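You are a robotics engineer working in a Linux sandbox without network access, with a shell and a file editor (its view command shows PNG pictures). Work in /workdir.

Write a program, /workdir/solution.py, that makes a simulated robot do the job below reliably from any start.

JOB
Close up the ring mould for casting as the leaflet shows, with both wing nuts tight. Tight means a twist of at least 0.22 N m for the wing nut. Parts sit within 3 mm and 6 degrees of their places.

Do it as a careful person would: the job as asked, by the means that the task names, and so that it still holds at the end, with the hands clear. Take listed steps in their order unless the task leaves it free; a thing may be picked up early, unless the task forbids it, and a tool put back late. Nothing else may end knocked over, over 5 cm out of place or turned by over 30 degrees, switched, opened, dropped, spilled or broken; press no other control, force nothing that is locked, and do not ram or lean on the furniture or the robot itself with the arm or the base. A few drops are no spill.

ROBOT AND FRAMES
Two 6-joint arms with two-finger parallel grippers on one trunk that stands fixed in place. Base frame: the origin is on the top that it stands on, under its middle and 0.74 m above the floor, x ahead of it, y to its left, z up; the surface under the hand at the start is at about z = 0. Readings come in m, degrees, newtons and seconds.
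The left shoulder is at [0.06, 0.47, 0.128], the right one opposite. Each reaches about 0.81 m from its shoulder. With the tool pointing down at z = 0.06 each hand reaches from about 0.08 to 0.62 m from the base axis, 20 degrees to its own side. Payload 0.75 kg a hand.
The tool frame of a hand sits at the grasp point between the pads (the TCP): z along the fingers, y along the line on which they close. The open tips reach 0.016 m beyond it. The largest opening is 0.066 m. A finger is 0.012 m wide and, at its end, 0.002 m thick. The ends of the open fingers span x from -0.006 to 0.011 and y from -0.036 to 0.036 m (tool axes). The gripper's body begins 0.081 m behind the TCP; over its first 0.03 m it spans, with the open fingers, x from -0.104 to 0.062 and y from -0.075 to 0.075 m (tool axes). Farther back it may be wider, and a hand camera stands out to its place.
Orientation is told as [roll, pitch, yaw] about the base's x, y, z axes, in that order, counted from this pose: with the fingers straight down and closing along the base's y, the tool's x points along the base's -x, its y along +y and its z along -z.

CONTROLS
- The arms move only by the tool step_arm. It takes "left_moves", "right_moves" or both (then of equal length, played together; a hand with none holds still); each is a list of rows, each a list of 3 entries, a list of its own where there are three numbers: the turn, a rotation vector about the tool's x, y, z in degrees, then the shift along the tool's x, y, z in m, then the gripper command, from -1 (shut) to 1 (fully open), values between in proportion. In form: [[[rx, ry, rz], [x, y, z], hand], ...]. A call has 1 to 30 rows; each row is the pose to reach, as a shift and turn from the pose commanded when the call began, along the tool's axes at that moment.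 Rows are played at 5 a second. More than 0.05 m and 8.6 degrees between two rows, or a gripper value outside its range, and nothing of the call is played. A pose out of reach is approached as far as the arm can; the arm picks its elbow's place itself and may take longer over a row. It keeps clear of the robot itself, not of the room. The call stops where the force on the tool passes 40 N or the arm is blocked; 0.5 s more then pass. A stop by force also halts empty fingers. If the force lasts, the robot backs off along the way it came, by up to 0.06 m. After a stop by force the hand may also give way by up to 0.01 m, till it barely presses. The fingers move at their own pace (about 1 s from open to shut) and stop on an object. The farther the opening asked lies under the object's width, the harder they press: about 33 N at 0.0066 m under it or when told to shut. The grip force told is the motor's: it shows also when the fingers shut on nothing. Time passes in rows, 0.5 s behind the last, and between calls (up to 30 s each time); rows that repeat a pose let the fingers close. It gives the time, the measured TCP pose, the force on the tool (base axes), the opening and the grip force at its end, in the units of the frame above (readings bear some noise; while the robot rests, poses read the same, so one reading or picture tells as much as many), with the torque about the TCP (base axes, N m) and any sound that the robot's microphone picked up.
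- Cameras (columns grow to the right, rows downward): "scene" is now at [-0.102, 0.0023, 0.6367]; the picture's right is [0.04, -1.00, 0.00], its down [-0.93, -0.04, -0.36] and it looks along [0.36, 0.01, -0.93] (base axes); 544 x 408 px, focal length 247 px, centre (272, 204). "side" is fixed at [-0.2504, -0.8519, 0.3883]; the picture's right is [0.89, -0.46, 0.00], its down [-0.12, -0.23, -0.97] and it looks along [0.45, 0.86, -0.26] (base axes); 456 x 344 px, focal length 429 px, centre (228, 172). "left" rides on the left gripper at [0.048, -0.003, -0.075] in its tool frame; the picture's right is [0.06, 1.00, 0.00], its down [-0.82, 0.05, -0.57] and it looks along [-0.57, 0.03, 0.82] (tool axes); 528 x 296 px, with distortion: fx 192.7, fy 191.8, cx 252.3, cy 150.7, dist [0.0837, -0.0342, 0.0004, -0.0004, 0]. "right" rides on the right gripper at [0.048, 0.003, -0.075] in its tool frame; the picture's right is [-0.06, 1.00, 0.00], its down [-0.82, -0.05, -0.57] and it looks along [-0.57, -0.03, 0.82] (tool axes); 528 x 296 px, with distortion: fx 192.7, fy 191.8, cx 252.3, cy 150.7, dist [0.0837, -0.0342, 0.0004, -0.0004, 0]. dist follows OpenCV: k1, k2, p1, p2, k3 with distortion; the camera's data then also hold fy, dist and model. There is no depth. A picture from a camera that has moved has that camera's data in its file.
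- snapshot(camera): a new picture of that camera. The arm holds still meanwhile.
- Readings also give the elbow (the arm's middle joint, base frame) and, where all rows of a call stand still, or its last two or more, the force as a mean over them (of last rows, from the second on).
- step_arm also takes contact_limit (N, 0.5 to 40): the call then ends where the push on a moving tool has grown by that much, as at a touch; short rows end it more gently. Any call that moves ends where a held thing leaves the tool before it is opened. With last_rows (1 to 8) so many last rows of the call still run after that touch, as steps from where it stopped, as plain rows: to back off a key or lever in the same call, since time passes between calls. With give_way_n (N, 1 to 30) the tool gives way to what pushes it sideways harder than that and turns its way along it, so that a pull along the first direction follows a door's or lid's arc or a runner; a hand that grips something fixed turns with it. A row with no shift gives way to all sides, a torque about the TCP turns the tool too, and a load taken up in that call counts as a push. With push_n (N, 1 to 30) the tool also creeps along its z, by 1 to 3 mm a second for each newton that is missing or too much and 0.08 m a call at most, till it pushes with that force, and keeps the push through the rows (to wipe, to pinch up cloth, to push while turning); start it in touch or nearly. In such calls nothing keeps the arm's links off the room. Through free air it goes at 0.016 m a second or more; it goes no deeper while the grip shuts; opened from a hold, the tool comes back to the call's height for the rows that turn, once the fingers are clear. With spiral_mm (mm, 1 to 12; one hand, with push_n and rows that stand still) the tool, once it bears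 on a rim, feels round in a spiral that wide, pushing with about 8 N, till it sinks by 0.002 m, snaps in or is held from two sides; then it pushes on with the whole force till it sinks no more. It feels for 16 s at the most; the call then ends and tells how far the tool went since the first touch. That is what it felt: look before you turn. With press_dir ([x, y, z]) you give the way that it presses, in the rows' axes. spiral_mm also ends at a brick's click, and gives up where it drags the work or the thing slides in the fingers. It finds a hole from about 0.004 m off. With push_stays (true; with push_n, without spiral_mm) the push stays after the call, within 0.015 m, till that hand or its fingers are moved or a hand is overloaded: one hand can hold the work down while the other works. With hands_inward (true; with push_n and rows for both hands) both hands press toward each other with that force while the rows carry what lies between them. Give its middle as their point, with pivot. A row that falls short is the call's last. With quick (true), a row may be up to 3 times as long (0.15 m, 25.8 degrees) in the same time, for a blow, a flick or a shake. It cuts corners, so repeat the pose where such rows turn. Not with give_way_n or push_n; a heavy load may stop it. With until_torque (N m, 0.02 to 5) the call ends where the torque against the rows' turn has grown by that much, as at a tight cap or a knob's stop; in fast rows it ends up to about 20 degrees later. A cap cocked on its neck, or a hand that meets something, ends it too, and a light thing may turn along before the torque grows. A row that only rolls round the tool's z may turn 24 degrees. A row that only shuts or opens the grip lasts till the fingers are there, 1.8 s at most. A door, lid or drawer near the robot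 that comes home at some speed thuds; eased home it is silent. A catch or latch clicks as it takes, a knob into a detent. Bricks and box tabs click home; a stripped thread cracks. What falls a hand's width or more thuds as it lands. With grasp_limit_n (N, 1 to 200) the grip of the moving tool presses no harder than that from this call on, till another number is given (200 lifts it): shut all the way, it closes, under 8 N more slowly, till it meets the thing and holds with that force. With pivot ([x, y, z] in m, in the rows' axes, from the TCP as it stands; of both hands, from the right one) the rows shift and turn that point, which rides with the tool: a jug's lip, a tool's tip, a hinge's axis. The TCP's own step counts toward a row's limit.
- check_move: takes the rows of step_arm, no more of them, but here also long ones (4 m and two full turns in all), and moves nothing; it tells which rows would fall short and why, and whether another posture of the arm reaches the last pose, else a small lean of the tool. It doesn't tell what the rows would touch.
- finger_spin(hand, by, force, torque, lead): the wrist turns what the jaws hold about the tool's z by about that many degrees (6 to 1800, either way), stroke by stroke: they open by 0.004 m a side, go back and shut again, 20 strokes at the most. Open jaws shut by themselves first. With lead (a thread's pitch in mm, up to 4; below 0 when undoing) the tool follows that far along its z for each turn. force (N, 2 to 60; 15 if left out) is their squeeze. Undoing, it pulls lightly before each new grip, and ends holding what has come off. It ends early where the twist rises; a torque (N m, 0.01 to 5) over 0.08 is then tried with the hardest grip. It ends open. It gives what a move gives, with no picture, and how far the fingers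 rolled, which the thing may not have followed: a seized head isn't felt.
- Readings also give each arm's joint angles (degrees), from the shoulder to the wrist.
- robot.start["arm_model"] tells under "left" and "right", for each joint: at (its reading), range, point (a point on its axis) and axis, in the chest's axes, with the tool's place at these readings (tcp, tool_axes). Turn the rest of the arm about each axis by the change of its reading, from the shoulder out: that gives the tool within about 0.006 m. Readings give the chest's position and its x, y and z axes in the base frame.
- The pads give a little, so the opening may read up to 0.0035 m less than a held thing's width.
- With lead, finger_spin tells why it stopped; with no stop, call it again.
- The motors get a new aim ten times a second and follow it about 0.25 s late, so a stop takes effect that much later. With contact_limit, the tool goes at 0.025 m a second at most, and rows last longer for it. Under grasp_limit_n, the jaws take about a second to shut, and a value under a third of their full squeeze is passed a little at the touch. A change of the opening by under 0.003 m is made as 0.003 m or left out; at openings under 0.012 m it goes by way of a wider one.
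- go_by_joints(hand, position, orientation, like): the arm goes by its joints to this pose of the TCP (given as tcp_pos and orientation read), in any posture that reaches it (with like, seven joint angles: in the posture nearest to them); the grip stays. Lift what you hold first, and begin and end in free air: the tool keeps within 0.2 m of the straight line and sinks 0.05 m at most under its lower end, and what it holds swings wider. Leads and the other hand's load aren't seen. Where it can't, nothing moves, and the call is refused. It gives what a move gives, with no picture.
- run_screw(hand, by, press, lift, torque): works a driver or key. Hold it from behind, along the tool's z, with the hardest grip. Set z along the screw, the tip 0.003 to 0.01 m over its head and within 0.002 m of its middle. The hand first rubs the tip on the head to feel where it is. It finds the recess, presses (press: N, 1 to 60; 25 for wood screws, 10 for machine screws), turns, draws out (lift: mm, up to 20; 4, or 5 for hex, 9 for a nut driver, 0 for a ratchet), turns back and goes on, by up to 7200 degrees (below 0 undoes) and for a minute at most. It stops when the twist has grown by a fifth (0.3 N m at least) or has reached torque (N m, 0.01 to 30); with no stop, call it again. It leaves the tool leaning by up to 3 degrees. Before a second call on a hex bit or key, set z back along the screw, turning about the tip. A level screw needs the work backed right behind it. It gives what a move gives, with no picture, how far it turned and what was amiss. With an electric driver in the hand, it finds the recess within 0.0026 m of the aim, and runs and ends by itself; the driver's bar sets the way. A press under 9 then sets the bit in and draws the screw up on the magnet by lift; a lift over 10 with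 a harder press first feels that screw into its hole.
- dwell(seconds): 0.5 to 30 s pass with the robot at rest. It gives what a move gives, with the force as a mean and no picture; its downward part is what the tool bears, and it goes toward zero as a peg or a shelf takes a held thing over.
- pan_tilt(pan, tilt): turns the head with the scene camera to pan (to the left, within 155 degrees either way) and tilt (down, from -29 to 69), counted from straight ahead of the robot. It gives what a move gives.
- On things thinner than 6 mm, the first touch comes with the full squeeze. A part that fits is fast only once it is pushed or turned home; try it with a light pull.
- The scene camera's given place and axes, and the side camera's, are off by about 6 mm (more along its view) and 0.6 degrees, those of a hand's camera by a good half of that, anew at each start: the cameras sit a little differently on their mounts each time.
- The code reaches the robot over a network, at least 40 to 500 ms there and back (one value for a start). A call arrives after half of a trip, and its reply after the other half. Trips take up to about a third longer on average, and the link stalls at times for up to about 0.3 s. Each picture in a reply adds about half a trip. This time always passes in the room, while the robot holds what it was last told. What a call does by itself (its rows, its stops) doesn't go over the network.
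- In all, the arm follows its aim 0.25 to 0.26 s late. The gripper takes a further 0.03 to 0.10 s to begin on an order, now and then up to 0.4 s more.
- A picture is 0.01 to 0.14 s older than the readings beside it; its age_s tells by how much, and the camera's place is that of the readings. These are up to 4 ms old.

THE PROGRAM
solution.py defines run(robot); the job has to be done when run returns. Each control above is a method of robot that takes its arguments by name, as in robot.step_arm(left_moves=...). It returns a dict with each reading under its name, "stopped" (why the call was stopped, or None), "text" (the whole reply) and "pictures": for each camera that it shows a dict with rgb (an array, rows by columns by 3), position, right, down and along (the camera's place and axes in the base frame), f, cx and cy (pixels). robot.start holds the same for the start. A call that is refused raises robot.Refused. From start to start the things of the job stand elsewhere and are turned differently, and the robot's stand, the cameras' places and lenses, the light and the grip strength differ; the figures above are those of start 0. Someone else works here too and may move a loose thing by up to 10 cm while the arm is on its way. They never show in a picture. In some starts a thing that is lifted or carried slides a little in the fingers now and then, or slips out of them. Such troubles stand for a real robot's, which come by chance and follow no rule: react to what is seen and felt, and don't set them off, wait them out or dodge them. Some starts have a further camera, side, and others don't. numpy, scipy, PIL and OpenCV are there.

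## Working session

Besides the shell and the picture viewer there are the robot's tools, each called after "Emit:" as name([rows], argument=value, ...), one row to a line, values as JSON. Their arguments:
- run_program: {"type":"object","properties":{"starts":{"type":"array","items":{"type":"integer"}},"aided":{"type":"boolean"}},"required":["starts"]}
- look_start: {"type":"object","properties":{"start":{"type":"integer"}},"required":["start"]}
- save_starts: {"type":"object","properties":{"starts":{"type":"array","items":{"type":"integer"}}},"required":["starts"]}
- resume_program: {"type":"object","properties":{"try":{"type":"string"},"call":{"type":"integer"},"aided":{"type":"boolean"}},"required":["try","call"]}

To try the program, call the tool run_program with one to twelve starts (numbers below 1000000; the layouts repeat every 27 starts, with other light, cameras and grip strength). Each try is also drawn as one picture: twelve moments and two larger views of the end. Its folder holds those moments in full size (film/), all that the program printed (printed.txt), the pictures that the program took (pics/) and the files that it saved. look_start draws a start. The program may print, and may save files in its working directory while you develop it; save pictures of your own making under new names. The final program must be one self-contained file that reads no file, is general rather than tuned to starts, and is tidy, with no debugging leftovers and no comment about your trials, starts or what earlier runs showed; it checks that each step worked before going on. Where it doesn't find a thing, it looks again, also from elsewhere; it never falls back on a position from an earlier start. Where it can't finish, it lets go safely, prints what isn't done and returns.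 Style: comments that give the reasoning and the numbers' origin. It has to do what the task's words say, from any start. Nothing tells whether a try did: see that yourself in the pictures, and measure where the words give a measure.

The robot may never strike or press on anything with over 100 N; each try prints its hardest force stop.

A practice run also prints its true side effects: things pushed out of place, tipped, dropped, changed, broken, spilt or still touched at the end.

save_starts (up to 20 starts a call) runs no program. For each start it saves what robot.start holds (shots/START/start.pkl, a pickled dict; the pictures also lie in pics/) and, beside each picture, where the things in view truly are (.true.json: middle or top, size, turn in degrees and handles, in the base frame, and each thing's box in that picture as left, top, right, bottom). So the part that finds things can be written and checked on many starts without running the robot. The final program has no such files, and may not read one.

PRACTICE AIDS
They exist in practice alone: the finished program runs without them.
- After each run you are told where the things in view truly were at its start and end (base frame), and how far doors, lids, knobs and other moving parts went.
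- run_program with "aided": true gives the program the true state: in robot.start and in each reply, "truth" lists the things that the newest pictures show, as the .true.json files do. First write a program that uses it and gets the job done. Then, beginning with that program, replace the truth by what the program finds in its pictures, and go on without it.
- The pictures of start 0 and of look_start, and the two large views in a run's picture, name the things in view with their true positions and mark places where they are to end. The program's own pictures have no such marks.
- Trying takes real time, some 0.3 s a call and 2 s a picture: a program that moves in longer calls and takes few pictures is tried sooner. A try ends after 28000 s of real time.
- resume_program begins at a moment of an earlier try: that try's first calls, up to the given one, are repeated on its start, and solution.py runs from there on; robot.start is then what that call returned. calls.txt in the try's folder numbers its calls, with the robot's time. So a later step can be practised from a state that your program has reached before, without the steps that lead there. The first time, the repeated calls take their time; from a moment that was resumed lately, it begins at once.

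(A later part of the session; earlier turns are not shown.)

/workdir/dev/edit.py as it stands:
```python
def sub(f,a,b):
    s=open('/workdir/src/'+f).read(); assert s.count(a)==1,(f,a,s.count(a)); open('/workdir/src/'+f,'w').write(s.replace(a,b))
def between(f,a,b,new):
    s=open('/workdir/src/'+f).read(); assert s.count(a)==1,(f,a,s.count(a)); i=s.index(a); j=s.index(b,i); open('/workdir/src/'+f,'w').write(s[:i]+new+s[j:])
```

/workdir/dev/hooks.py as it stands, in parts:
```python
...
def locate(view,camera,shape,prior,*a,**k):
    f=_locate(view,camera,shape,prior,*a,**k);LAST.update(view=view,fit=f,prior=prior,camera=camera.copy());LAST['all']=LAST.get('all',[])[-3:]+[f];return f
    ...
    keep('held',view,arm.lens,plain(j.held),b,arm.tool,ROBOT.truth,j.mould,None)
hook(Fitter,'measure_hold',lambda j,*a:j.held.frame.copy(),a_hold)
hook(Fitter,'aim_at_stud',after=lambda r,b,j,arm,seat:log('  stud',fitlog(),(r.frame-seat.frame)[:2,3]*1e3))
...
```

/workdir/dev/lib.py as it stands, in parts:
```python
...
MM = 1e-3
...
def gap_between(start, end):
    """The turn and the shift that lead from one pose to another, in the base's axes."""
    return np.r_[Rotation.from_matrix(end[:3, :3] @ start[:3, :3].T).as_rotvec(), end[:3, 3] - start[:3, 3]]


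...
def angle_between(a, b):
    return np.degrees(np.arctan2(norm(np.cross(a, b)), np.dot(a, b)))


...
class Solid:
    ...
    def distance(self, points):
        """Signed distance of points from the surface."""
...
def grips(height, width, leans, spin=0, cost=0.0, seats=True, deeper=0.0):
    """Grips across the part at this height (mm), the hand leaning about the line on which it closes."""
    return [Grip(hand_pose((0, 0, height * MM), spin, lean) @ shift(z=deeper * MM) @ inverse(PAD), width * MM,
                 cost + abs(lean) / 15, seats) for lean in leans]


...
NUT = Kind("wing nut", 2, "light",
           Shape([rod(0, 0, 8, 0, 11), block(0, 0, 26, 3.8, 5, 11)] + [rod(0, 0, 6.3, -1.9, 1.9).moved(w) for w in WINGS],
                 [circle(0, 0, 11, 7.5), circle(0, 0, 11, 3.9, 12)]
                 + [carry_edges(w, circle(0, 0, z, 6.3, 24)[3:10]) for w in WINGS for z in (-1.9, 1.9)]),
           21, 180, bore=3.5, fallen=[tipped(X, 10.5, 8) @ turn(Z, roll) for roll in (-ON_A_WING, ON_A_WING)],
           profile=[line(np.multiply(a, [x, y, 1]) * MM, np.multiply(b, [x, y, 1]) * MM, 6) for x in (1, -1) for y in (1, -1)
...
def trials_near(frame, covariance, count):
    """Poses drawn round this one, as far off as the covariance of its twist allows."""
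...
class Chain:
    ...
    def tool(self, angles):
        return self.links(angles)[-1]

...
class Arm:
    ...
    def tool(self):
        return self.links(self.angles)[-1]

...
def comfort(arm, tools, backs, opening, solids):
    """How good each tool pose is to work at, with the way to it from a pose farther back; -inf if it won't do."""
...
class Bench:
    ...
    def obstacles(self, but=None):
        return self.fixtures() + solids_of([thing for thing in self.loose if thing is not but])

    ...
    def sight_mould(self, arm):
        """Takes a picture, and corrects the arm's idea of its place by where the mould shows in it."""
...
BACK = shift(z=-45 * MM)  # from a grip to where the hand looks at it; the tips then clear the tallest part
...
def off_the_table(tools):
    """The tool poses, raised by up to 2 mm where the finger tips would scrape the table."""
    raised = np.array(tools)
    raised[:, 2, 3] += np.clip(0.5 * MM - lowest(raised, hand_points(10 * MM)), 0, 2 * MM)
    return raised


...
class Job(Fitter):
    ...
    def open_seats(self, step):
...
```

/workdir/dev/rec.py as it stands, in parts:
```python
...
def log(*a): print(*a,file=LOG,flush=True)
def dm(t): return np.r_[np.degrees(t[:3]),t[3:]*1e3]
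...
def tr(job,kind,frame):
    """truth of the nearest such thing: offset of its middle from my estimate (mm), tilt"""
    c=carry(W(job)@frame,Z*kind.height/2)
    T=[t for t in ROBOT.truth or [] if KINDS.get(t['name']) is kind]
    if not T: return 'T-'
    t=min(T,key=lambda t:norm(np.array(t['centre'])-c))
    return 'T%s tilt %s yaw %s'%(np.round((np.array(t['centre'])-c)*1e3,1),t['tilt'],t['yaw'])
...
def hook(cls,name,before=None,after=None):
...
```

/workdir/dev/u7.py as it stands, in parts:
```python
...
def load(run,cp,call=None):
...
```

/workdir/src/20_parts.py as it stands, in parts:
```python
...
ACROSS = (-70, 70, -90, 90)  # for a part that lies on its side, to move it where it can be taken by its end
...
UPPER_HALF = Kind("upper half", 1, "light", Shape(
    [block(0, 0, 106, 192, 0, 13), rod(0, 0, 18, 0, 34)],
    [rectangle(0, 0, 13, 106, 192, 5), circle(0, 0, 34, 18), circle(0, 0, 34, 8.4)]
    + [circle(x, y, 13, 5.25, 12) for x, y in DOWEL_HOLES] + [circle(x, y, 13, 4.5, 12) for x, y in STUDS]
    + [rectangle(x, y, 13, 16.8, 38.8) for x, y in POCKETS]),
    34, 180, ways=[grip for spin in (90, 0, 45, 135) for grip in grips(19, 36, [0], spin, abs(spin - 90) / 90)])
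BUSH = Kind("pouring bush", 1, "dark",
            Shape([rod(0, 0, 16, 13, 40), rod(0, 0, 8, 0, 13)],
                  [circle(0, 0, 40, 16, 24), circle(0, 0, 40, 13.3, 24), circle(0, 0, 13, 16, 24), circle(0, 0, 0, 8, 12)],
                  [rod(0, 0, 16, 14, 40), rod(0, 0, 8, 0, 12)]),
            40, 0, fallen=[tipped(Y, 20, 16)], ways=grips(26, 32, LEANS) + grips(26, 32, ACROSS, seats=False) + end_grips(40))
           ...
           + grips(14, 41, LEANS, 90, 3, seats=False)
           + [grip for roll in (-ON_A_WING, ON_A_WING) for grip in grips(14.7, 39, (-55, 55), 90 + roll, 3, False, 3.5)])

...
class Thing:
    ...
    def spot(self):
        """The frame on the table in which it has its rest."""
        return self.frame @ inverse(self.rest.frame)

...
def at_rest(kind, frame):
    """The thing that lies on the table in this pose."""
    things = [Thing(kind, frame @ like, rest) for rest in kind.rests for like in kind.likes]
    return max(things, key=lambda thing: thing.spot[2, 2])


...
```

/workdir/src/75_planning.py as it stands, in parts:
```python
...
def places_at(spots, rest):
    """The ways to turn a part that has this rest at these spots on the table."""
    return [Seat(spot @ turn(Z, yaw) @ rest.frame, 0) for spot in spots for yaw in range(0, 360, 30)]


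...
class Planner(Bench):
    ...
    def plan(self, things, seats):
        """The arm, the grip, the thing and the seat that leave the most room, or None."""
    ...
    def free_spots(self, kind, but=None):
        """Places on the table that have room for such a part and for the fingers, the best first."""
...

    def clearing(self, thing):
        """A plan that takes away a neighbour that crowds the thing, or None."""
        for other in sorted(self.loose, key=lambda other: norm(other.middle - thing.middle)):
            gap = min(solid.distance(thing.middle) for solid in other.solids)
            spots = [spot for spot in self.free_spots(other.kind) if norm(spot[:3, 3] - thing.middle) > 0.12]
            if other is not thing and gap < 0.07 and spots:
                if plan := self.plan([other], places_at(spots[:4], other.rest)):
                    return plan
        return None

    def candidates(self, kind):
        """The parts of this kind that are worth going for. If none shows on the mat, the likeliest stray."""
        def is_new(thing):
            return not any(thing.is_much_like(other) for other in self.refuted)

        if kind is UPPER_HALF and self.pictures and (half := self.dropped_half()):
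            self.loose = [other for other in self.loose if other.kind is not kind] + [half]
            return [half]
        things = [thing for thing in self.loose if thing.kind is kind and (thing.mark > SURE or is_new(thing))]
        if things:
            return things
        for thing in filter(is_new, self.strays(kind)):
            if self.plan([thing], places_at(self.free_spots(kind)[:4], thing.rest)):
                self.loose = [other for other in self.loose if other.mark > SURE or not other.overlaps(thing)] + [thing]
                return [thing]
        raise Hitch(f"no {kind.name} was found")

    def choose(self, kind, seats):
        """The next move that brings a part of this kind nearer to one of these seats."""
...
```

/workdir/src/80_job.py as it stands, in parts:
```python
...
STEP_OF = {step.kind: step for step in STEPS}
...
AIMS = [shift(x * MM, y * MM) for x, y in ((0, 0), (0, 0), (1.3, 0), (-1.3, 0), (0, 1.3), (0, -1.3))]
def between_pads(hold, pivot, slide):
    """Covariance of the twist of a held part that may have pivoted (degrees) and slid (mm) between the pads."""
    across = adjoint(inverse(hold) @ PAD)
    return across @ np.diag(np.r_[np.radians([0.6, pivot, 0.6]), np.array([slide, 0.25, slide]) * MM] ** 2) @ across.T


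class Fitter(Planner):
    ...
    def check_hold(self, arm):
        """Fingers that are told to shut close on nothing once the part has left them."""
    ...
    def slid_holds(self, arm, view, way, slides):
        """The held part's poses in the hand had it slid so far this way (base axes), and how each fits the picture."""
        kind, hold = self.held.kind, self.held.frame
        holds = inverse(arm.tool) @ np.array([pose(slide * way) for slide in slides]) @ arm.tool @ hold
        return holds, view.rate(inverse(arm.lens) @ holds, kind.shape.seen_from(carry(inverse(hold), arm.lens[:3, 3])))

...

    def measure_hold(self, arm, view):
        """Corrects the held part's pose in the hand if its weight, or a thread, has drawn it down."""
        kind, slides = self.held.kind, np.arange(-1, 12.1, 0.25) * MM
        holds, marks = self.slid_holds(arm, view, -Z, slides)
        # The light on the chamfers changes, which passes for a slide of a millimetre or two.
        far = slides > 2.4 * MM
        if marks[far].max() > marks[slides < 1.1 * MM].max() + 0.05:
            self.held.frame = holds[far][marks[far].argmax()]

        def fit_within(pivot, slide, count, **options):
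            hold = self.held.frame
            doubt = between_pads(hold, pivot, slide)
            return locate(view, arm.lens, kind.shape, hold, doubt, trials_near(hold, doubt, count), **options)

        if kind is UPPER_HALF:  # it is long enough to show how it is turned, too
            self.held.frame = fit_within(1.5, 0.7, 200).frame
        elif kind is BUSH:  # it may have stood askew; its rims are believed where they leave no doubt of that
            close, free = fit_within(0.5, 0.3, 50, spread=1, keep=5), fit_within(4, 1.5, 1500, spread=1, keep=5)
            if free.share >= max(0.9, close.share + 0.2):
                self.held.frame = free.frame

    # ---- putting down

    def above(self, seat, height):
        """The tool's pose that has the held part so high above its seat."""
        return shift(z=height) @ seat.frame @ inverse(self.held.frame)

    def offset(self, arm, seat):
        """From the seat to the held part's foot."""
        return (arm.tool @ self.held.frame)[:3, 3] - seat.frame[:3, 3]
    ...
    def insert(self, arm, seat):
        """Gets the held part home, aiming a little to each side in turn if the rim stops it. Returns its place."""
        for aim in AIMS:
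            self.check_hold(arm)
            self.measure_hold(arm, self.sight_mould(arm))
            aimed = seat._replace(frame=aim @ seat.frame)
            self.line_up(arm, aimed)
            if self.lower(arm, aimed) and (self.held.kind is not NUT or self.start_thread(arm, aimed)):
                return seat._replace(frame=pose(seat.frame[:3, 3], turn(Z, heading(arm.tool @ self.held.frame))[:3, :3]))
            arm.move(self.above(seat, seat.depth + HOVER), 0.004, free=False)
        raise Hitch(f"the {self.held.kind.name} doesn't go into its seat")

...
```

View /workdir/runs/036_start26/film.png

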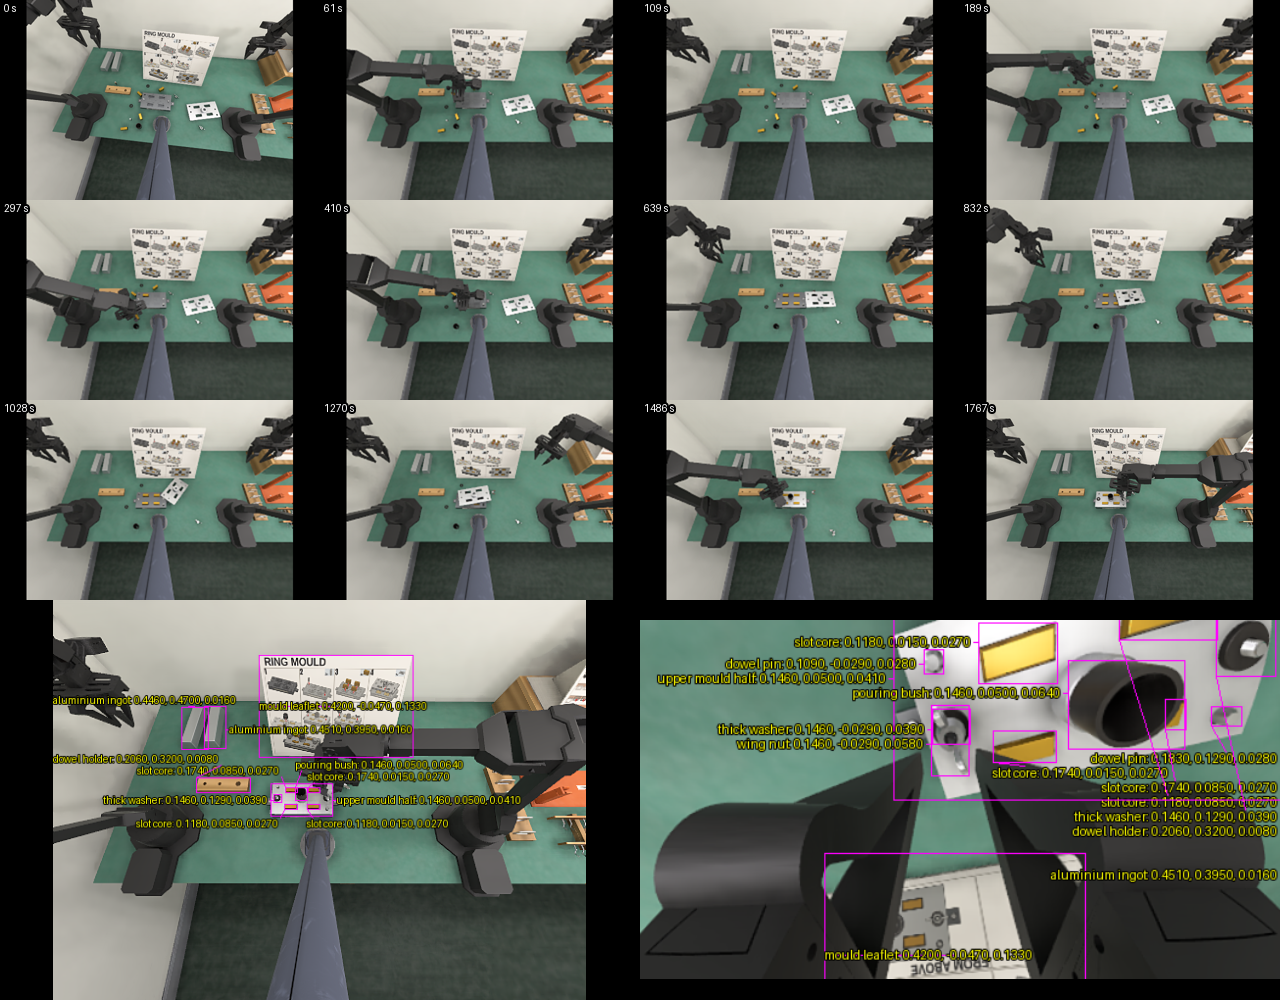

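```bash
cd /workdir; cat > dev/u11.py <<'E'
from u7 import *
import time
job=load('036_start26',843)
nut=[t for t in job.loose if t.kind is NUT][0];print(nut.middle,nut.frame[:3,2],nut.frame[:3,0])
def best(grips_):
    for g in grips_:
        o=[]
        for arm in job.arms:
            tools=off_the_table(nut.frame@NUT.likes@g.tool);o.append(comfort(arm,tools,tools@BACK,g.width+8*MM,job.obstacles(nut)).max())
        if max(o)>-np.inf: print('w',g.width,'lean %.0f'%angle_between(g.tool[:3,2],-Z),g.cost,o)
best(NUT.grips);print('--')
best([g for roll in(-18,18) for g in grips(14.7,39,(-48,48,-55,55,-62,62,-70,70,-90,90),90+roll,3,False,3.5)])
print('--')
best([g for roll in(-18,18) for g in grips(5.5,11,(0,),90+roll,3,False,0)])
E
python3 dev/u11.py
```

```text
[ 0.2  -0.1   0.01] [-0.24 -0.97  0.  ] [ 0.92 -0.23 -0.31]
--
w 0.039 lean 62 7.133333333333334 [np.float64(-4.470917114831849), np.float64(-inf)]
w 0.039 lean 62 7.133333333333334 [np.float64(-4.228499820630883), np.float64(-inf)]
w 0.039 lean 70 7.666666666666667 [np.float64(-3.127866426041533), np.float64(-inf)]
w 0.039 lean 70 7.666666666666667 [np.float64(-2.7153651375846297), np.float64(-inf)]
w 0.039 lean 90 9.0 [np.float64(-5.542762649571789), np.float64(-inf)]
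w 0.039 lean 90 9.0 [np.float64(-2.7922896006712636), np.float64(-inf)]
--
```

```bash
cd /workdir/dev; python3 - <<'E'
from edit import *
sub('20_parts.py','grips(14.7, 39, (-55, 55), 90 + roll, 3, False, 3.5)','grips(14.7, 39, (-55, 55, *ACROSS), 90 + roll, 3, False, 3.5)')
between('75_planning.py','    def clearing(self, thing):','    def candidates(','''    def clearing(self, thing):
        """A plan that takes away a neighbour that crowds the thing, or else takes the thing to open ground; or None."""
        def gap(other):
            return min(solid.distance(thing.middle) for solid in other.solids)

        crowd = sorted((other for other in self.loose if other is not thing and gap(other) < 0.07), key=gap)
        for other in crowd + [thing]:
            spots = [spot for spot in self.free_spots(other.kind) if norm(spot[:3, 3] - thing.middle) > 0.1]
            if spots and (plan := self.plan([other], places_at(spots[:4], other.rest))):
                return plan
        return None

''')
between('80_job.py','    def measure_hold(self, arm, view):','    # ---- putting down','''    def measure_slide(self, arm, view):
        """Corrects the held part's pose in the hand if its weight, or a thread, has drawn it down."""
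        slides = np.arange(-1, 12.1, 0.25) * MM
        holds, marks = self.slid_holds(arm, view, -Z, slides)
        # The light on the chamfers changes, which passes for a slide of a millimetre or two.
        far = slides > 2.4 * MM
        if marks[far].max() > marks[slides < 1.1 * MM].max() + 0.05:
            self.held.frame = holds[far][marks[far].argmax()]

    def measure_tilt(self, arm, view):
        """Corrects the held part's pose if it sits askew in the hand. Only the two largest parts show that."""
        kind, hold = self.held.kind, self.held.frame

        def fit_within(pivot, slide, count, **options):
            doubt = between_pads(hold, pivot, slide)
            return locate(view, arm.lens, kind.shape, hold, doubt, trials_near(hold, doubt, count), **options)

        if kind is UPPER_HALF:
            self.held.frame = fit_within(1.5, 0.7, 200).frame
        elif kind is BUSH:  # its few edges are believed only where they leave no doubt
            close, free = fit_within(0.5, 0.3, 50, spread=1, keep=5), fit_within(4, 1.5, 1500, spread=1, keep=5)
            if free.share >= max(0.9, close.share + 0.2):
                self.held.frame = free.frame

''')
sub('80_job.py','''        for aim in AIMS:
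            self.check_hold(arm)
            self.measure_hold(arm, self.sight_mould(arm))
''','''        for attempt, aim in enumerate(AIMS):
            self.check_hold(arm)
            view = self.sight_mould(arm)
            if not attempt:  # later on, a part that the rim has tilted would pass for one that has slid
                self.measure_slide(arm, view)
            self.measure_tilt(arm, view)
''')
s=open('/workdir/src/80_job.py').read().replace('self.measure_hold(','self.measure_slide(');open('/workdir/src/80_job.py','w').write(s)
s=open('hooks.py').read().replace("hook(Fitter,'measure_hold',lambda j,*a:j.held.frame.copy(),a_hold)","hook(Fitter,'measure_slide',lambda j,*a:j.held.frame.copy(),a_hold)\nhook(Fitter,'measure_tilt',lambda j,*a:j.held.frame.copy(),lambda r,b,j,arm,view:log('  tilt',dm(gap_between(arm.tool@b,arm.tool@j.held.frame)),tr(j,j.held.kind,arm.tool@j.held.frame)))")
open('hooks.py','w').write(s)
E
cd ..; python3 build.py rec hooks m1; cat > dev/u12.py <<'E'
from u7 import *
import time
job=load('036_start26',843)
for i in range(4):
    t=time.time();p=job.choose(NUT,job.open_seats(STEP_OF[NUT]));print(p.arm.side,p.mark,angle_between(p.grip.tool[:3,2],-Z),p.seat.frame[:3,3],p.seat.frame[2,2],p.seat.depth,time.time()-t)
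    if p.seat.depth: break
    job.loose=[at_rest(NUT,p.seat.frame)]
E
python3 dev/u12.py
```

```text
right -12.684850857183008 70.0 [ 0.09 -0.11  0.01] 6.123233995736766e-17 0 28.233569860458374
right -17.834045908265946 55.0 [0.02 0.24 0.  ] 1.0 0 22.53138303756714
left -5.411046193928195 0.0 [0.14 0.13 0.05] 1.0 0.0025 0.01861262321472168
```

```bash
cd /workdir; ls; wc -l src/*.py solution.py; cat build.py; cat dev/sum.sh; ls runs | tail -12
```

```text
build.py
dev
lay.py
mont.py
pics
runs
shots
solution.py
src
src_bak_028
src_bak_034
start0
v
    11 src/00_head.py
   213 src/10_geometry.py
   190 src/20_parts.py
   197 src/30_view.py
    51 src/40_chain.py
    50 src/45_hand.py
   203 src/50_arm.py
   107 src/55_room.py
   211 src/60_finding.py
   233 src/70_bench.py
   150 src/75_planning.py
   274 src/80_job.py
   158 src/85_nuts.py
    10 src/90_run.py
  2182 solution.py
  4240 total
import glob,sys
src=''.join(open(f).read() for f in sorted(glob.glob('/workdir/src/*.py')))
open('/workdir/dev/lib.py','w').write(src)
if len(sys.argv)>1:
    open('/workdir/solution.py','w').write(src+''.join('\n\n'+open('/workdir/dev/'+f+'.py').read() for f in sys.argv[1:] if f!='final'))
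#!/bin/bash
for d in runs/$1_*; do echo "== $d"; grep -E "HITCH|BLOCKED|STOPOVER|NO THREAD|REFUSED|SOUND|Traceback|Error|END|STOPPED" $d/log.txt | grep -v "torque grew" | cut -c1-${2:-170}; done
031_start25
031_start9
032_start20
033_start14
034_start25
035_start12
035_start15
035_start18
035_start19
035_start22
035_start26
036_start26
```

```bash
cd /workdir; cat src/00_head.py src/10_geometry.py src/20_parts.py
```

```text
"""Close up the ring mould."""

import itertools
from typing import NamedTuple

import cv2
import numpy as np
from numpy.linalg import norm
from scipy.linalg import block_diag
from scipy.ndimage import distance_transform_edt, gaussian_filter1d
from scipy.spatial.transform import Rotation


# ---------------------------------------------------------------- rigid poses
# A pose is a 4 x 4 matrix. Lengths are in m; angles are in degrees unless they belong to a
# twist (rotation vector and shift, six numbers) or to a vector of joint angles.

MM = 1e-3
X, Y, Z = np.eye(3)
FINGERS_DOWN = np.diag([-1.0, 1.0, -1.0])  # the tool's axes at orientation [0, 0, 0]


def pose(place=(0, 0, 0), axes=None):
    out = np.eye(4)
    out[:3, 3] = place
    if axes is not None:
        out[:3, :3] = axes
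    return out


def shift(x=0.0, y=0.0, z=0.0):
    return pose((x, y, z))


def turn(axis, degrees):
    return pose(axes=cv2.Rodrigues(np.asarray(axis, float) * np.radians(degrees))[0])


def inverse(frame):
    return pose(-frame[:3, :3].T @ frame[:3, 3], frame[:3, :3].T)


def from_twist(twist):
    return pose(twist[3:], cv2.Rodrigues(np.array(twist[:3], float))[0])


def to_twist(frame):
    return np.r_[Rotation.from_matrix(frame[:3, :3]).as_rotvec(), frame[:3, 3]]


def adjoint(frame):
    """The matrix that carries a twist from this frame's axes and origin to its parent's."""
    axes = frame[:3, :3]
    return np.block([[axes, np.zeros((3, 3))], [np.cross(frame[:3, 3], axes.T).T, axes]])


def gap_between(start, end):
    """The turn and the shift that lead from one pose to another, in the base's axes."""
    return np.r_[Rotation.from_matrix(end[:3, :3] @ start[:3, :3].T).as_rotvec(), end[:3, 3] - start[:3, 3]]


def nudged(frame, twist):
    """The pose turned about its own origin and shifted, both in the base's axes."""
    return pose(frame[:3, 3] + twist[3:], from_twist(twist)[:3, :3] @ frame[:3, :3])


def carry(frame, points):
    return np.asarray(points, float) @ frame[:3, :3].T + frame[:3, 3]


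def squared_up(axes):
    u, _, vt = np.linalg.svd(axes)
    return u @ vt


def hand_pose(place, yaw=0.0, pitch=0.0, roll=0.0):
    """A tool pose, leaning about its own y and x before it is yawed."""
    return pose(place, Rotation.from_euler("xyz", [roll, pitch, yaw], degrees=True).as_matrix() @ FINGERS_DOWN)


def heading(frame):
    return np.degrees(np.arctan2(frame[1, 0], frame[0, 0]))


def angle_between(a, b):
    return np.degrees(np.arctan2(norm(np.cross(a, b)), np.dot(a, b)))


def wrapped(degrees, period=360.0):
    return (degrees + period / 2) % period - period / 2


def lattice(*axes):
    return np.stack(np.meshgrid(*axes, indexing="ij"), -1).reshape(-1, len(axes))


def around(reach, step):
    count = int(round(reach / step))
    return np.arange(-count, count + 1) * step


# ---------------------------------------------------------------- solids and their edges
# Every thing is a few boxes and cylinders. They tell which edges a camera can see, which pixels
# the thing covers and how far the hand is from it. An edge sample is a point and a direction.


def line(start, end, count, margin=0.08):
    start, end = np.asarray(start, float), np.asarray(end, float)
    along = np.linspace(margin, 1 - margin, count)[:, None]
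    return np.c_[start + (end - start) * along, np.tile((end - start) / norm(end - start), (count, 1))]


def circle(x, y, z, radius, count=20):
    """Edge samples of a level circle, given in mm."""
    a = np.arange(count) * 2 * np.pi / count
    return np.c_[(x + radius * np.cos(a)) * MM, (y + radius * np.sin(a)) * MM, np.full(count, z * MM),
                 -np.sin(a), np.cos(a), np.zeros(count)]


def rectangle(x, y, z, length, width, step=4.0):
    """Edge samples of a level rectangle, given in mm."""
    corners = np.array([(x + a * length / 2, y + b * width / 2, z) for a, b in ((-1, -1), (1, -1), (1, 1), (-1, 1))])
    return np.vstack([line(a * MM, b * MM, max(3, int(norm(b - a) / step)))
                      for a, b in zip(corners, np.roll(corners, -1, 0))])


def carry_edges(frame, edges):
    return np.c_[carry(frame, edges[:, :3]), edges[:, 3:] @ frame[:3, :3].T]


class Solid:
    """A box, or a cylinder along its z, by its middle's pose and its half sizes."""

    def __init__(self, frame, half, is_round):
        self.frame, self.half, self.is_round = frame, np.asarray(half, float), is_round

    def moved(self, frame):
        return Solid(frame @ self.frame, self.half, self.is_round)

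    def local(self, points):
        return (points - self.frame[:3, 3]) @ self.frame[:3, :3]

    def distance(self, points):
        """Signed distance of points from the surface."""
        p = np.abs(self.local(points))
        if self.is_round:
            out = np.stack([np.hypot(p[..., 0], p[..., 1]) - self.half[0], p[..., 2] - self.half[2]], -1)
        else:
            out = p - self.half
        return norm(np.maximum(out, 0), axis=-1) + np.minimum(out.max(-1), 0)

    def hides(self, points, eye, grow=-0.25 * MM):
        """Whether the solid, grown a little, lies between the eye and each point."""
        start = self.local(eye)
        way = self.local(points) - start
        way = np.where(np.abs(way) < 1e-9, 1e-9, way)
        half = self.half + grow
        low, high = (-half - start) / way, (half - start) / way
        enter, leave = np.minimum(low, high).max(1), np.maximum(low, high).min(1)
        if self.is_round:
            a, b = (way[:, :2] ** 2).sum(1), way[:, :2] @ start[:2]
            root = np.sqrt(np.maximum(b * b - a * (start[:2] @ start[:2] - half[0] ** 2), 0))
            enter, leave = np.maximum(enter, (-b - root) / a), np.minimum(leave, (-b + root) / a)
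        return np.maximum(enter, 0) < np.minimum(leave, 1)

    def flanks(self, eye, count=6):
        """The upright edges: a box's four corners, or a cylinder's two outlines as the eye sees them."""
        if self.is_round:
            x, y, _ = self.local(eye)
            spread = np.arccos(min(1.0, self.half[0] / max(np.hypot(x, y), 1e-9)))
            feet = [self.half[0] * np.array([np.cos(a), np.sin(a)]) for a in np.arctan2(y, x) + [-spread, spread]]
        else:
            feet = lattice([-1, 1], [-1, 1]) * self.half[:2]
        return carry_edges(self.frame, np.vstack([line([*f, -self.half[2]], [*f, self.half[2]], count, 0.15)
                                                  for f in feet]))


def block(x, y, length, width, bottom, top):
    """An upright box, given in mm."""
    return Solid(pose(np.array([x, y, (bottom + top) / 2]) * MM), np.array([length, width, top - bottom]) * MM / 2, False)


def rod(x, y, radius, bottom, top):
    """An upright cylinder, given in mm."""
    return Solid(pose(np.array([x, y, (bottom + top) / 2]) * MM), np.array([radius, radius, (top - bottom) / 2]) * MM, True)


def limb(start, end, radius):
    """A cylinder between two points, longer by its radius at either end."""
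    way = (end - start) / norm(end - start)
    axes = Rotation.align_vectors([way], [Z])[0].as_matrix()
    return Solid(pose((start + end) / 2, axes), [radius, radius, norm(end - start) / 2 + radius], True)


def skin(solids, step):
    """Points spread over the solids' surfaces."""
    clouds = []
    for solid in solids:
        points = lattice(*[np.linspace(-1, 1, int(2 * half / step) + 2) for half in solid.half])
        points = points[np.abs(points).max(1) == 1]
        if solid.is_round:
            points[:, :2] *= (np.abs(points[:, :2]).max(1) / np.maximum(np.hypot(*points[:, :2].T), 1e-9))[:, None]
        clouds.append(carry(solid.frame, points * solid.half))
    return np.vstack(clouds)


class Shape:
    """Solids, the sharp edges on them, and those solids whose flanks show as edges too."""

    def __init__(self, solids, edges, flanked=()):
        self.solids, self.edges, self.flanked = list(solids), np.vstack(edges), list(flanked)

    def moved(self, frame):
        return Shape([s.moved(frame) for s in self.solids], [carry_edges(frame, self.edges)],
                     [s.moved(frame) for s in self.flanked])

    def __add__(self, other):
        return Shape(self.solids + other.solids, [self.edges, other.edges], self.flanked + other.flanked)

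    def seen_from(self, eye):
        edges = np.vstack([self.edges] + [s.flanks(eye) for s in self.flanked])
        for solid in self.solids:
            edges = edges[~solid.hides(edges[:, :3], eye)]
        return edges


# ---------------------------------------------------------------- the parts
# Sizes in mm, measured from close pictures. A part's frame lies in the middle of its foot, z up.
# The mould's frame lies in the middle of the lower half's top face, y along its length.

MOULD_TOP = 24 * MM  # above the table
PLATE = 13 * MM  # the upper half's thickness
DOWEL_HOLES = [(37, 79), (-37, -79)]
POCKETS = [(x, y) for y in (35, -35) for x in (28, -28)]
STUDS = [(0, 79), (0, -79)]

LOWER_HALF = Shape(
    [block(0, 0, 106, 192, -24, -3), block(0, 0, 30, 250, -24, -12)] + [rod(x, y, 4, 0, 24.5) for x, y in STUDS],
    [rectangle(0, 0, 0, 106, 192, 5)] + [circle(x, y, 0, 4.9, 16) for x, y in DOWEL_HOLES]
    + [rectangle(x, y, -2.7, 16.5, 38.4) for x, y in POCKETS])

PAD = shift(2 * MM, 0, 13.5 * MM)  # the spot on the finger tips that grips, in the tool's frame


class Grip(NamedTuple):
    tool: np.ndarray  # in the part's frame
    width: float
    cost: float
    seats: bool  # whether the part can be fitted in this grip, or only be moved on the table


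def grips(height, width, leans, spin=0, cost=0.0, seats=True, deeper=0.0):
    """Grips across the part at this height (mm), the hand leaning about the line on which it closes."""
    return [Grip(hand_pose((0, 0, height * MM), spin, lean) @ shift(z=deeper * MM) @ inverse(PAD), width * MM,
                 cost + abs(lean) / 15, seats) for lean in leans]


def end_grips(length, spins=(90,)):
    """Grips from end to end of a part that has fallen over, for when it lies against a wall."""
    return [Grip(shift(z=length / 2 * MM) @ turn(Z, spin) @ turn(X, way) @ hand_pose((0, 0, 0)) @ inverse(PAD), length * MM, 7, False)
            for spin in spins for way in (90, -90)]


class Rest:
    """A way in which a thing lies on the table, and how it then looks.

    Flanks of metal mirror the mat; only what faces up shows its own colour. So `face` holds points
    on the thing as seen from above, and `surround` points just beside it and in its bore.
    """

    def __init__(self, shape, frame, period, bore):
        self.shape, self.frame = shape, frame
        solids = [solid.moved(frame) for solid in shape.solids]
        self.size = 2 * np.abs(skin(solids, 0.01)[:, :2]).max()
        cell = max(0.5 * MM, self.size / 90)
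        points = skin(solids, 0.6 * cell)
        middle = int(self.size / 2 / cell) + 12
        tops = np.zeros((2 * middle + 1,) * 2)
        np.maximum.at(tops, tuple((np.round(points[:, :2] / cell).astype(int) + middle).T), points[:, 2] + 1e-6)
        spots = lattice(*[(np.arange(len(tops)) - middle) * cell] * 2)
        covered = (tops > 0) & (norm(spots, axis=1) >= bore * MM).reshape(tops.shape)
        outside, nearest = distance_transform_edt(~covered, return_indices=True)
        spots = np.c_[spots, tops[tuple(nearest)].ravel()]
        low = spots[:, 2] < 0.07  # what is higher may be seen against the wall
        draw = np.random.default_rng(0).permutation
        self.face = draw(spots[low & (distance_transform_edt(covered).ravel() > 2.2)])[:90]
        self.surround = draw(spots[low & ((outside > 2.5) & (outside < 7)).ravel()])[:90]
        self.step = min(4 * cell, 0.01)  # of the search
        self.yaws = np.arange(0, period, 12 if self.size < 0.1 else 6) if period else [0]


def tipped(axis, middle, height):
    """The pose of a part that has fallen over about this axis, by its middle's height before and after (mm)."""
    return shift(z=height * MM) @ turn(axis, 90) @ shift(z=-middle * MM)


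class Kind:
    """A sort of thing: its shape and looks, the turns that leave it as it was, and the ways to grip it."""

    def __init__(self, name, count, tone, shape, height, period, two_ended=False, bore=0, fallen=(), profile=(), ways=()):
        self.name, self.count, self.tone, self.shape, self.height = name, count, tone, shape, height * MM
        self.is_round = period == 0
        step = max(solid.half.max() for solid in shape.solids) / 4
        self.skin = skin(shape.solids, step)
        self.pith = skin([Solid(s.frame, np.maximum(s.half - 3 * MM, 0.5 * MM), s.is_round) for s in shape.solids], step)
        self.spins = np.array([turn(Z, angle) for angle in range(0, 360, period or 15)])
        self.likes = np.vstack([self.spins, shift(z=self.height) @ turn(X, 180) @ self.spins]) if two_ended else self.spins
        self.rests = [Rest(shape, np.eye(4), period, bore)]
        on_its_side = Shape(shape.solids, [shape.edges, *profile], shape.flanked)  # more edges may show then
        self.rests += [Rest(on_its_side, frame, 180 if two_ended else 360, 0) for frame in fallen]
        self.grips = sorted(ways, key=lambda grip: grip.cost)


LEANS = (0, -15, 15, -25, 25, -33, 33, -40, 40, -48, 48, -55, 55)
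ACROSS = (-70, 70, -90, 90)  # for a part that lies on its side, to move it where it can be taken by its end
PIN = Kind("dowel pin", 2, "light",
           Shape([rod(0, 0, 5, 0.5, 31.5)], [circle(0, 0, z, 3.6, 20) for z in (0, 32)], [rod(0, 0, 5, 2, 30)]),
           32, 0, two_ended=True, fallen=[tipped(Y, 16, 5)],
           # A hand that leans far takes the pin higher up, or a finger's corner would meet the mould first.
           ways=grips(18, 10, LEANS[:9]) + grips(23, 10, LEANS[9:]) + grips(16, 10, ACROSS, seats=False) + end_grips(32))
CORE = Kind("slot core", 4, "warm",
            Shape([block(0, 0, 15, 37, 0.5, 28.5)], [rectangle(0, 0, z, 13.3, 35.2, 3) for z in (0, 29)],
                  [block(0, 0, 16, 38, 2, 27)]),
            29, 180, two_ended=True, fallen=[tipped(Y, 14.5, 8), tipped(X, 14.5, 19)],
            ways=grips(18, 16, LEANS, 90) + grips(18, 38, LEANS, 0, 1.5)
            + grips(14.5, 16, ACROSS, 90, seats=False) + grips(14.5, 38, ACROSS, seats=False)
            + end_grips(29, (90, 70, 110, 0, -20, 20)))
UPPER_HALF = Kind("upper half", 1, "light", Shape(
    [block(0, 0, 106, 192, 0, 13), rod(0, 0, 18, 0, 34)],
    [rectangle(0, 0, 13, 106, 192, 5), circle(0, 0, 34, 18), circle(0, 0, 34, 8.4)]
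    + [circle(x, y, 13, 5.25, 12) for x, y in DOWEL_HOLES] + [circle(x, y, 13, 4.5, 12) for x, y in STUDS]
    + [rectangle(x, y, 13, 16.8, 38.8) for x, y in POCKETS]),
    34, 180, ways=[grip for spin in (90, 0, 45, 135) for grip in grips(19, 36, [0], spin, abs(spin - 90) / 90)])
BUSH = Kind("pouring bush", 1, "dark",
            Shape([rod(0, 0, 16, 13, 40), rod(0, 0, 8, 0, 13)],
                  [circle(0, 0, 40, 16, 24), circle(0, 0, 40, 13.3, 24), circle(0, 0, 13, 16, 24), circle(0, 0, 0, 8, 12)],
                  [rod(0, 0, 16, 14, 40), rod(0, 0, 8, 0, 12)]),
            40, 0, fallen=[tipped(Y, 20, 16)], ways=grips(26, 32, LEANS) + grips(26, 32, ACROSS, seats=False) + end_grips(40))
WASHER = Kind("washer", 2, "dark",
              Shape([rod(0, 0, 12, 0, 5)], [circle(0, 0, z, r, n) for z in (0, 5) for r, n in ((12.1, 24), (4.5, 12))]),
              5, 0, two_ended=True, bore=5, ways=grips(3, 24, LEANS))
# Each wing is a round lobe on a web; the upper rim of the lobe shines.
WINGS = [shift(side * 14.2 * MM, 0, 14.7 * MM) @ turn(X, 90) for side in (1, -1)]
# Gripped square to the wings, the hub reads 1.2 mm wider and rolls off by an eighth of a half turn.
# So the fingers take it where it is narrowest, and on the side where they drive the wings when tightening.
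HUB_FLATS = -22.5
ON_A_WING = 18  # a nut that has fallen over rolls so far, till one wing touches the table
TURNING = Grip(hand_pose((0, 0, 5 * MM), HUB_FLATS) @ shift(-0.5 * MM, 0, -PAD[2, 3]), 16 * MM, 0, True)
NUT = Kind("wing nut", 2, "light",
           Shape([rod(0, 0, 8, 0, 11), block(0, 0, 26, 3.8, 5, 11)] + [rod(0, 0, 6.3, -1.9, 1.9).moved(w) for w in WINGS],
                 [circle(0, 0, 11, 7.5), circle(0, 0, 11, 3.9, 12)]
                 + [carry_edges(w, circle(0, 0, z, 6.3, 24)[3:10]) for w in WINGS for z in (-1.9, 1.9)]),
           21, 180, bore=3.5, fallen=[tipped(X, 10.5, 8) @ turn(Z, roll) for roll in (-ON_A_WING, ON_A_WING)],
           profile=[line(np.multiply(a, [x, y, 1]) * MM, np.multiply(b, [x, y, 1]) * MM, 6) for x in (1, -1) for y in (1, -1)
                    for a, b in (((9, 1.9, 1.5), (18.8, 1.9, 10.5)), ((6.3, 1.9, 10), (9, 1.9, 17.5)))] + [circle(0, 0, 0, 7.5)],
           ways=[TURNING] + grips(5, 16, LEANS[1:], HUB_FLATS, 1, seats=False) + grips(5, 16, LEANS, -HUB_FLATS, 1, seats=False)
           + grips(14, 41, LEANS, 90, 3, seats=False)
           + [grip for roll in (-ON_A_WING, ON_A_WING) for grip in grips(14.7, 39, (-55, 55, *ACROSS), 90 + roll, 3, False, 3.5)])

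# What has to stay where it is. The leaflet leans back on its stand.
HOLDER = Kind("dowel holder", 1, "warm", Shape([block(0, 0, 50, 170, 0, 16)], [rectangle(0, 0, 16, 50, 170)]), 16, 180)
INGOT = Kind("ingot", 2, "light", Shape([block(0, 0, 46, 176, 0, 32)], [rectangle(0, 0, 32, 38, 166)]), 32, 180)
SHEET = shift(-0.072) @ turn(Y, -62) @ shift(0.149)
LEAFLET = Kind("leaflet", 1, "light",
               Shape([block(0, 0, 298, 420, -6, 0).moved(SHEET)], [carry_edges(SHEET, rectangle(0, 0, 0, 298, 420, 12))]),
               265, 360)
LEAFLET.rests[0].yaws = around(45, 3)  # it faces the robot


PARTS = [UPPER_HALF, CORE, BUSH, NUT, WASHER, PIN]  # the large ones first
OTHERS = [LEAFLET, HOLDER, INGOT]


class Thing:
    """Something that has been seen: its pose, which of its kind's rests that is, and how sure (0 to 1) it is."""

    def __init__(self, kind, frame, rest=None, mark=1.0):
        self.kind, self.frame, self.rest, self.mark = kind, frame, rest or kind.rests[0], mark

    @property
    def solids(self):
        return [solid.moved(self.frame) for solid in self.kind.shape.solids]

    @property
    def middle(self):
        return carry(self.frame, Z * self.kind.height / 2)

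    @property
    def spot(self):
        """The frame on the table in which it has its rest."""
        return self.frame @ inverse(self.rest.frame)

    @property
    def lies_level(self):
        return angle_between(self.spot[:3, 2], Z) < 1

    def is_much_like(self, other, reach=0.01):
        return other.rest is self.rest and norm(other.middle - self.middle) < reach

    def overlaps(self, other):
        if norm(self.middle - other.middle) > (self.rest.size + other.rest.size) * 0.7:
            return False
        return any(solid.distance(carry(a.frame, a.kind.pith)).min() < 0
                   for a, b in ((self, other), (other, self)) for solid in b.solids)


def at_rest(kind, frame):
    """The thing that lies on the table in this pose."""
    things = [Thing(kind, frame @ like, rest) for rest in kind.rests for like in kind.likes]
    return max(things, key=lambda thing: thing.spot[2, 2])


def solids_of(things):
    return [solid for thing in things for solid in thing.solids]
```

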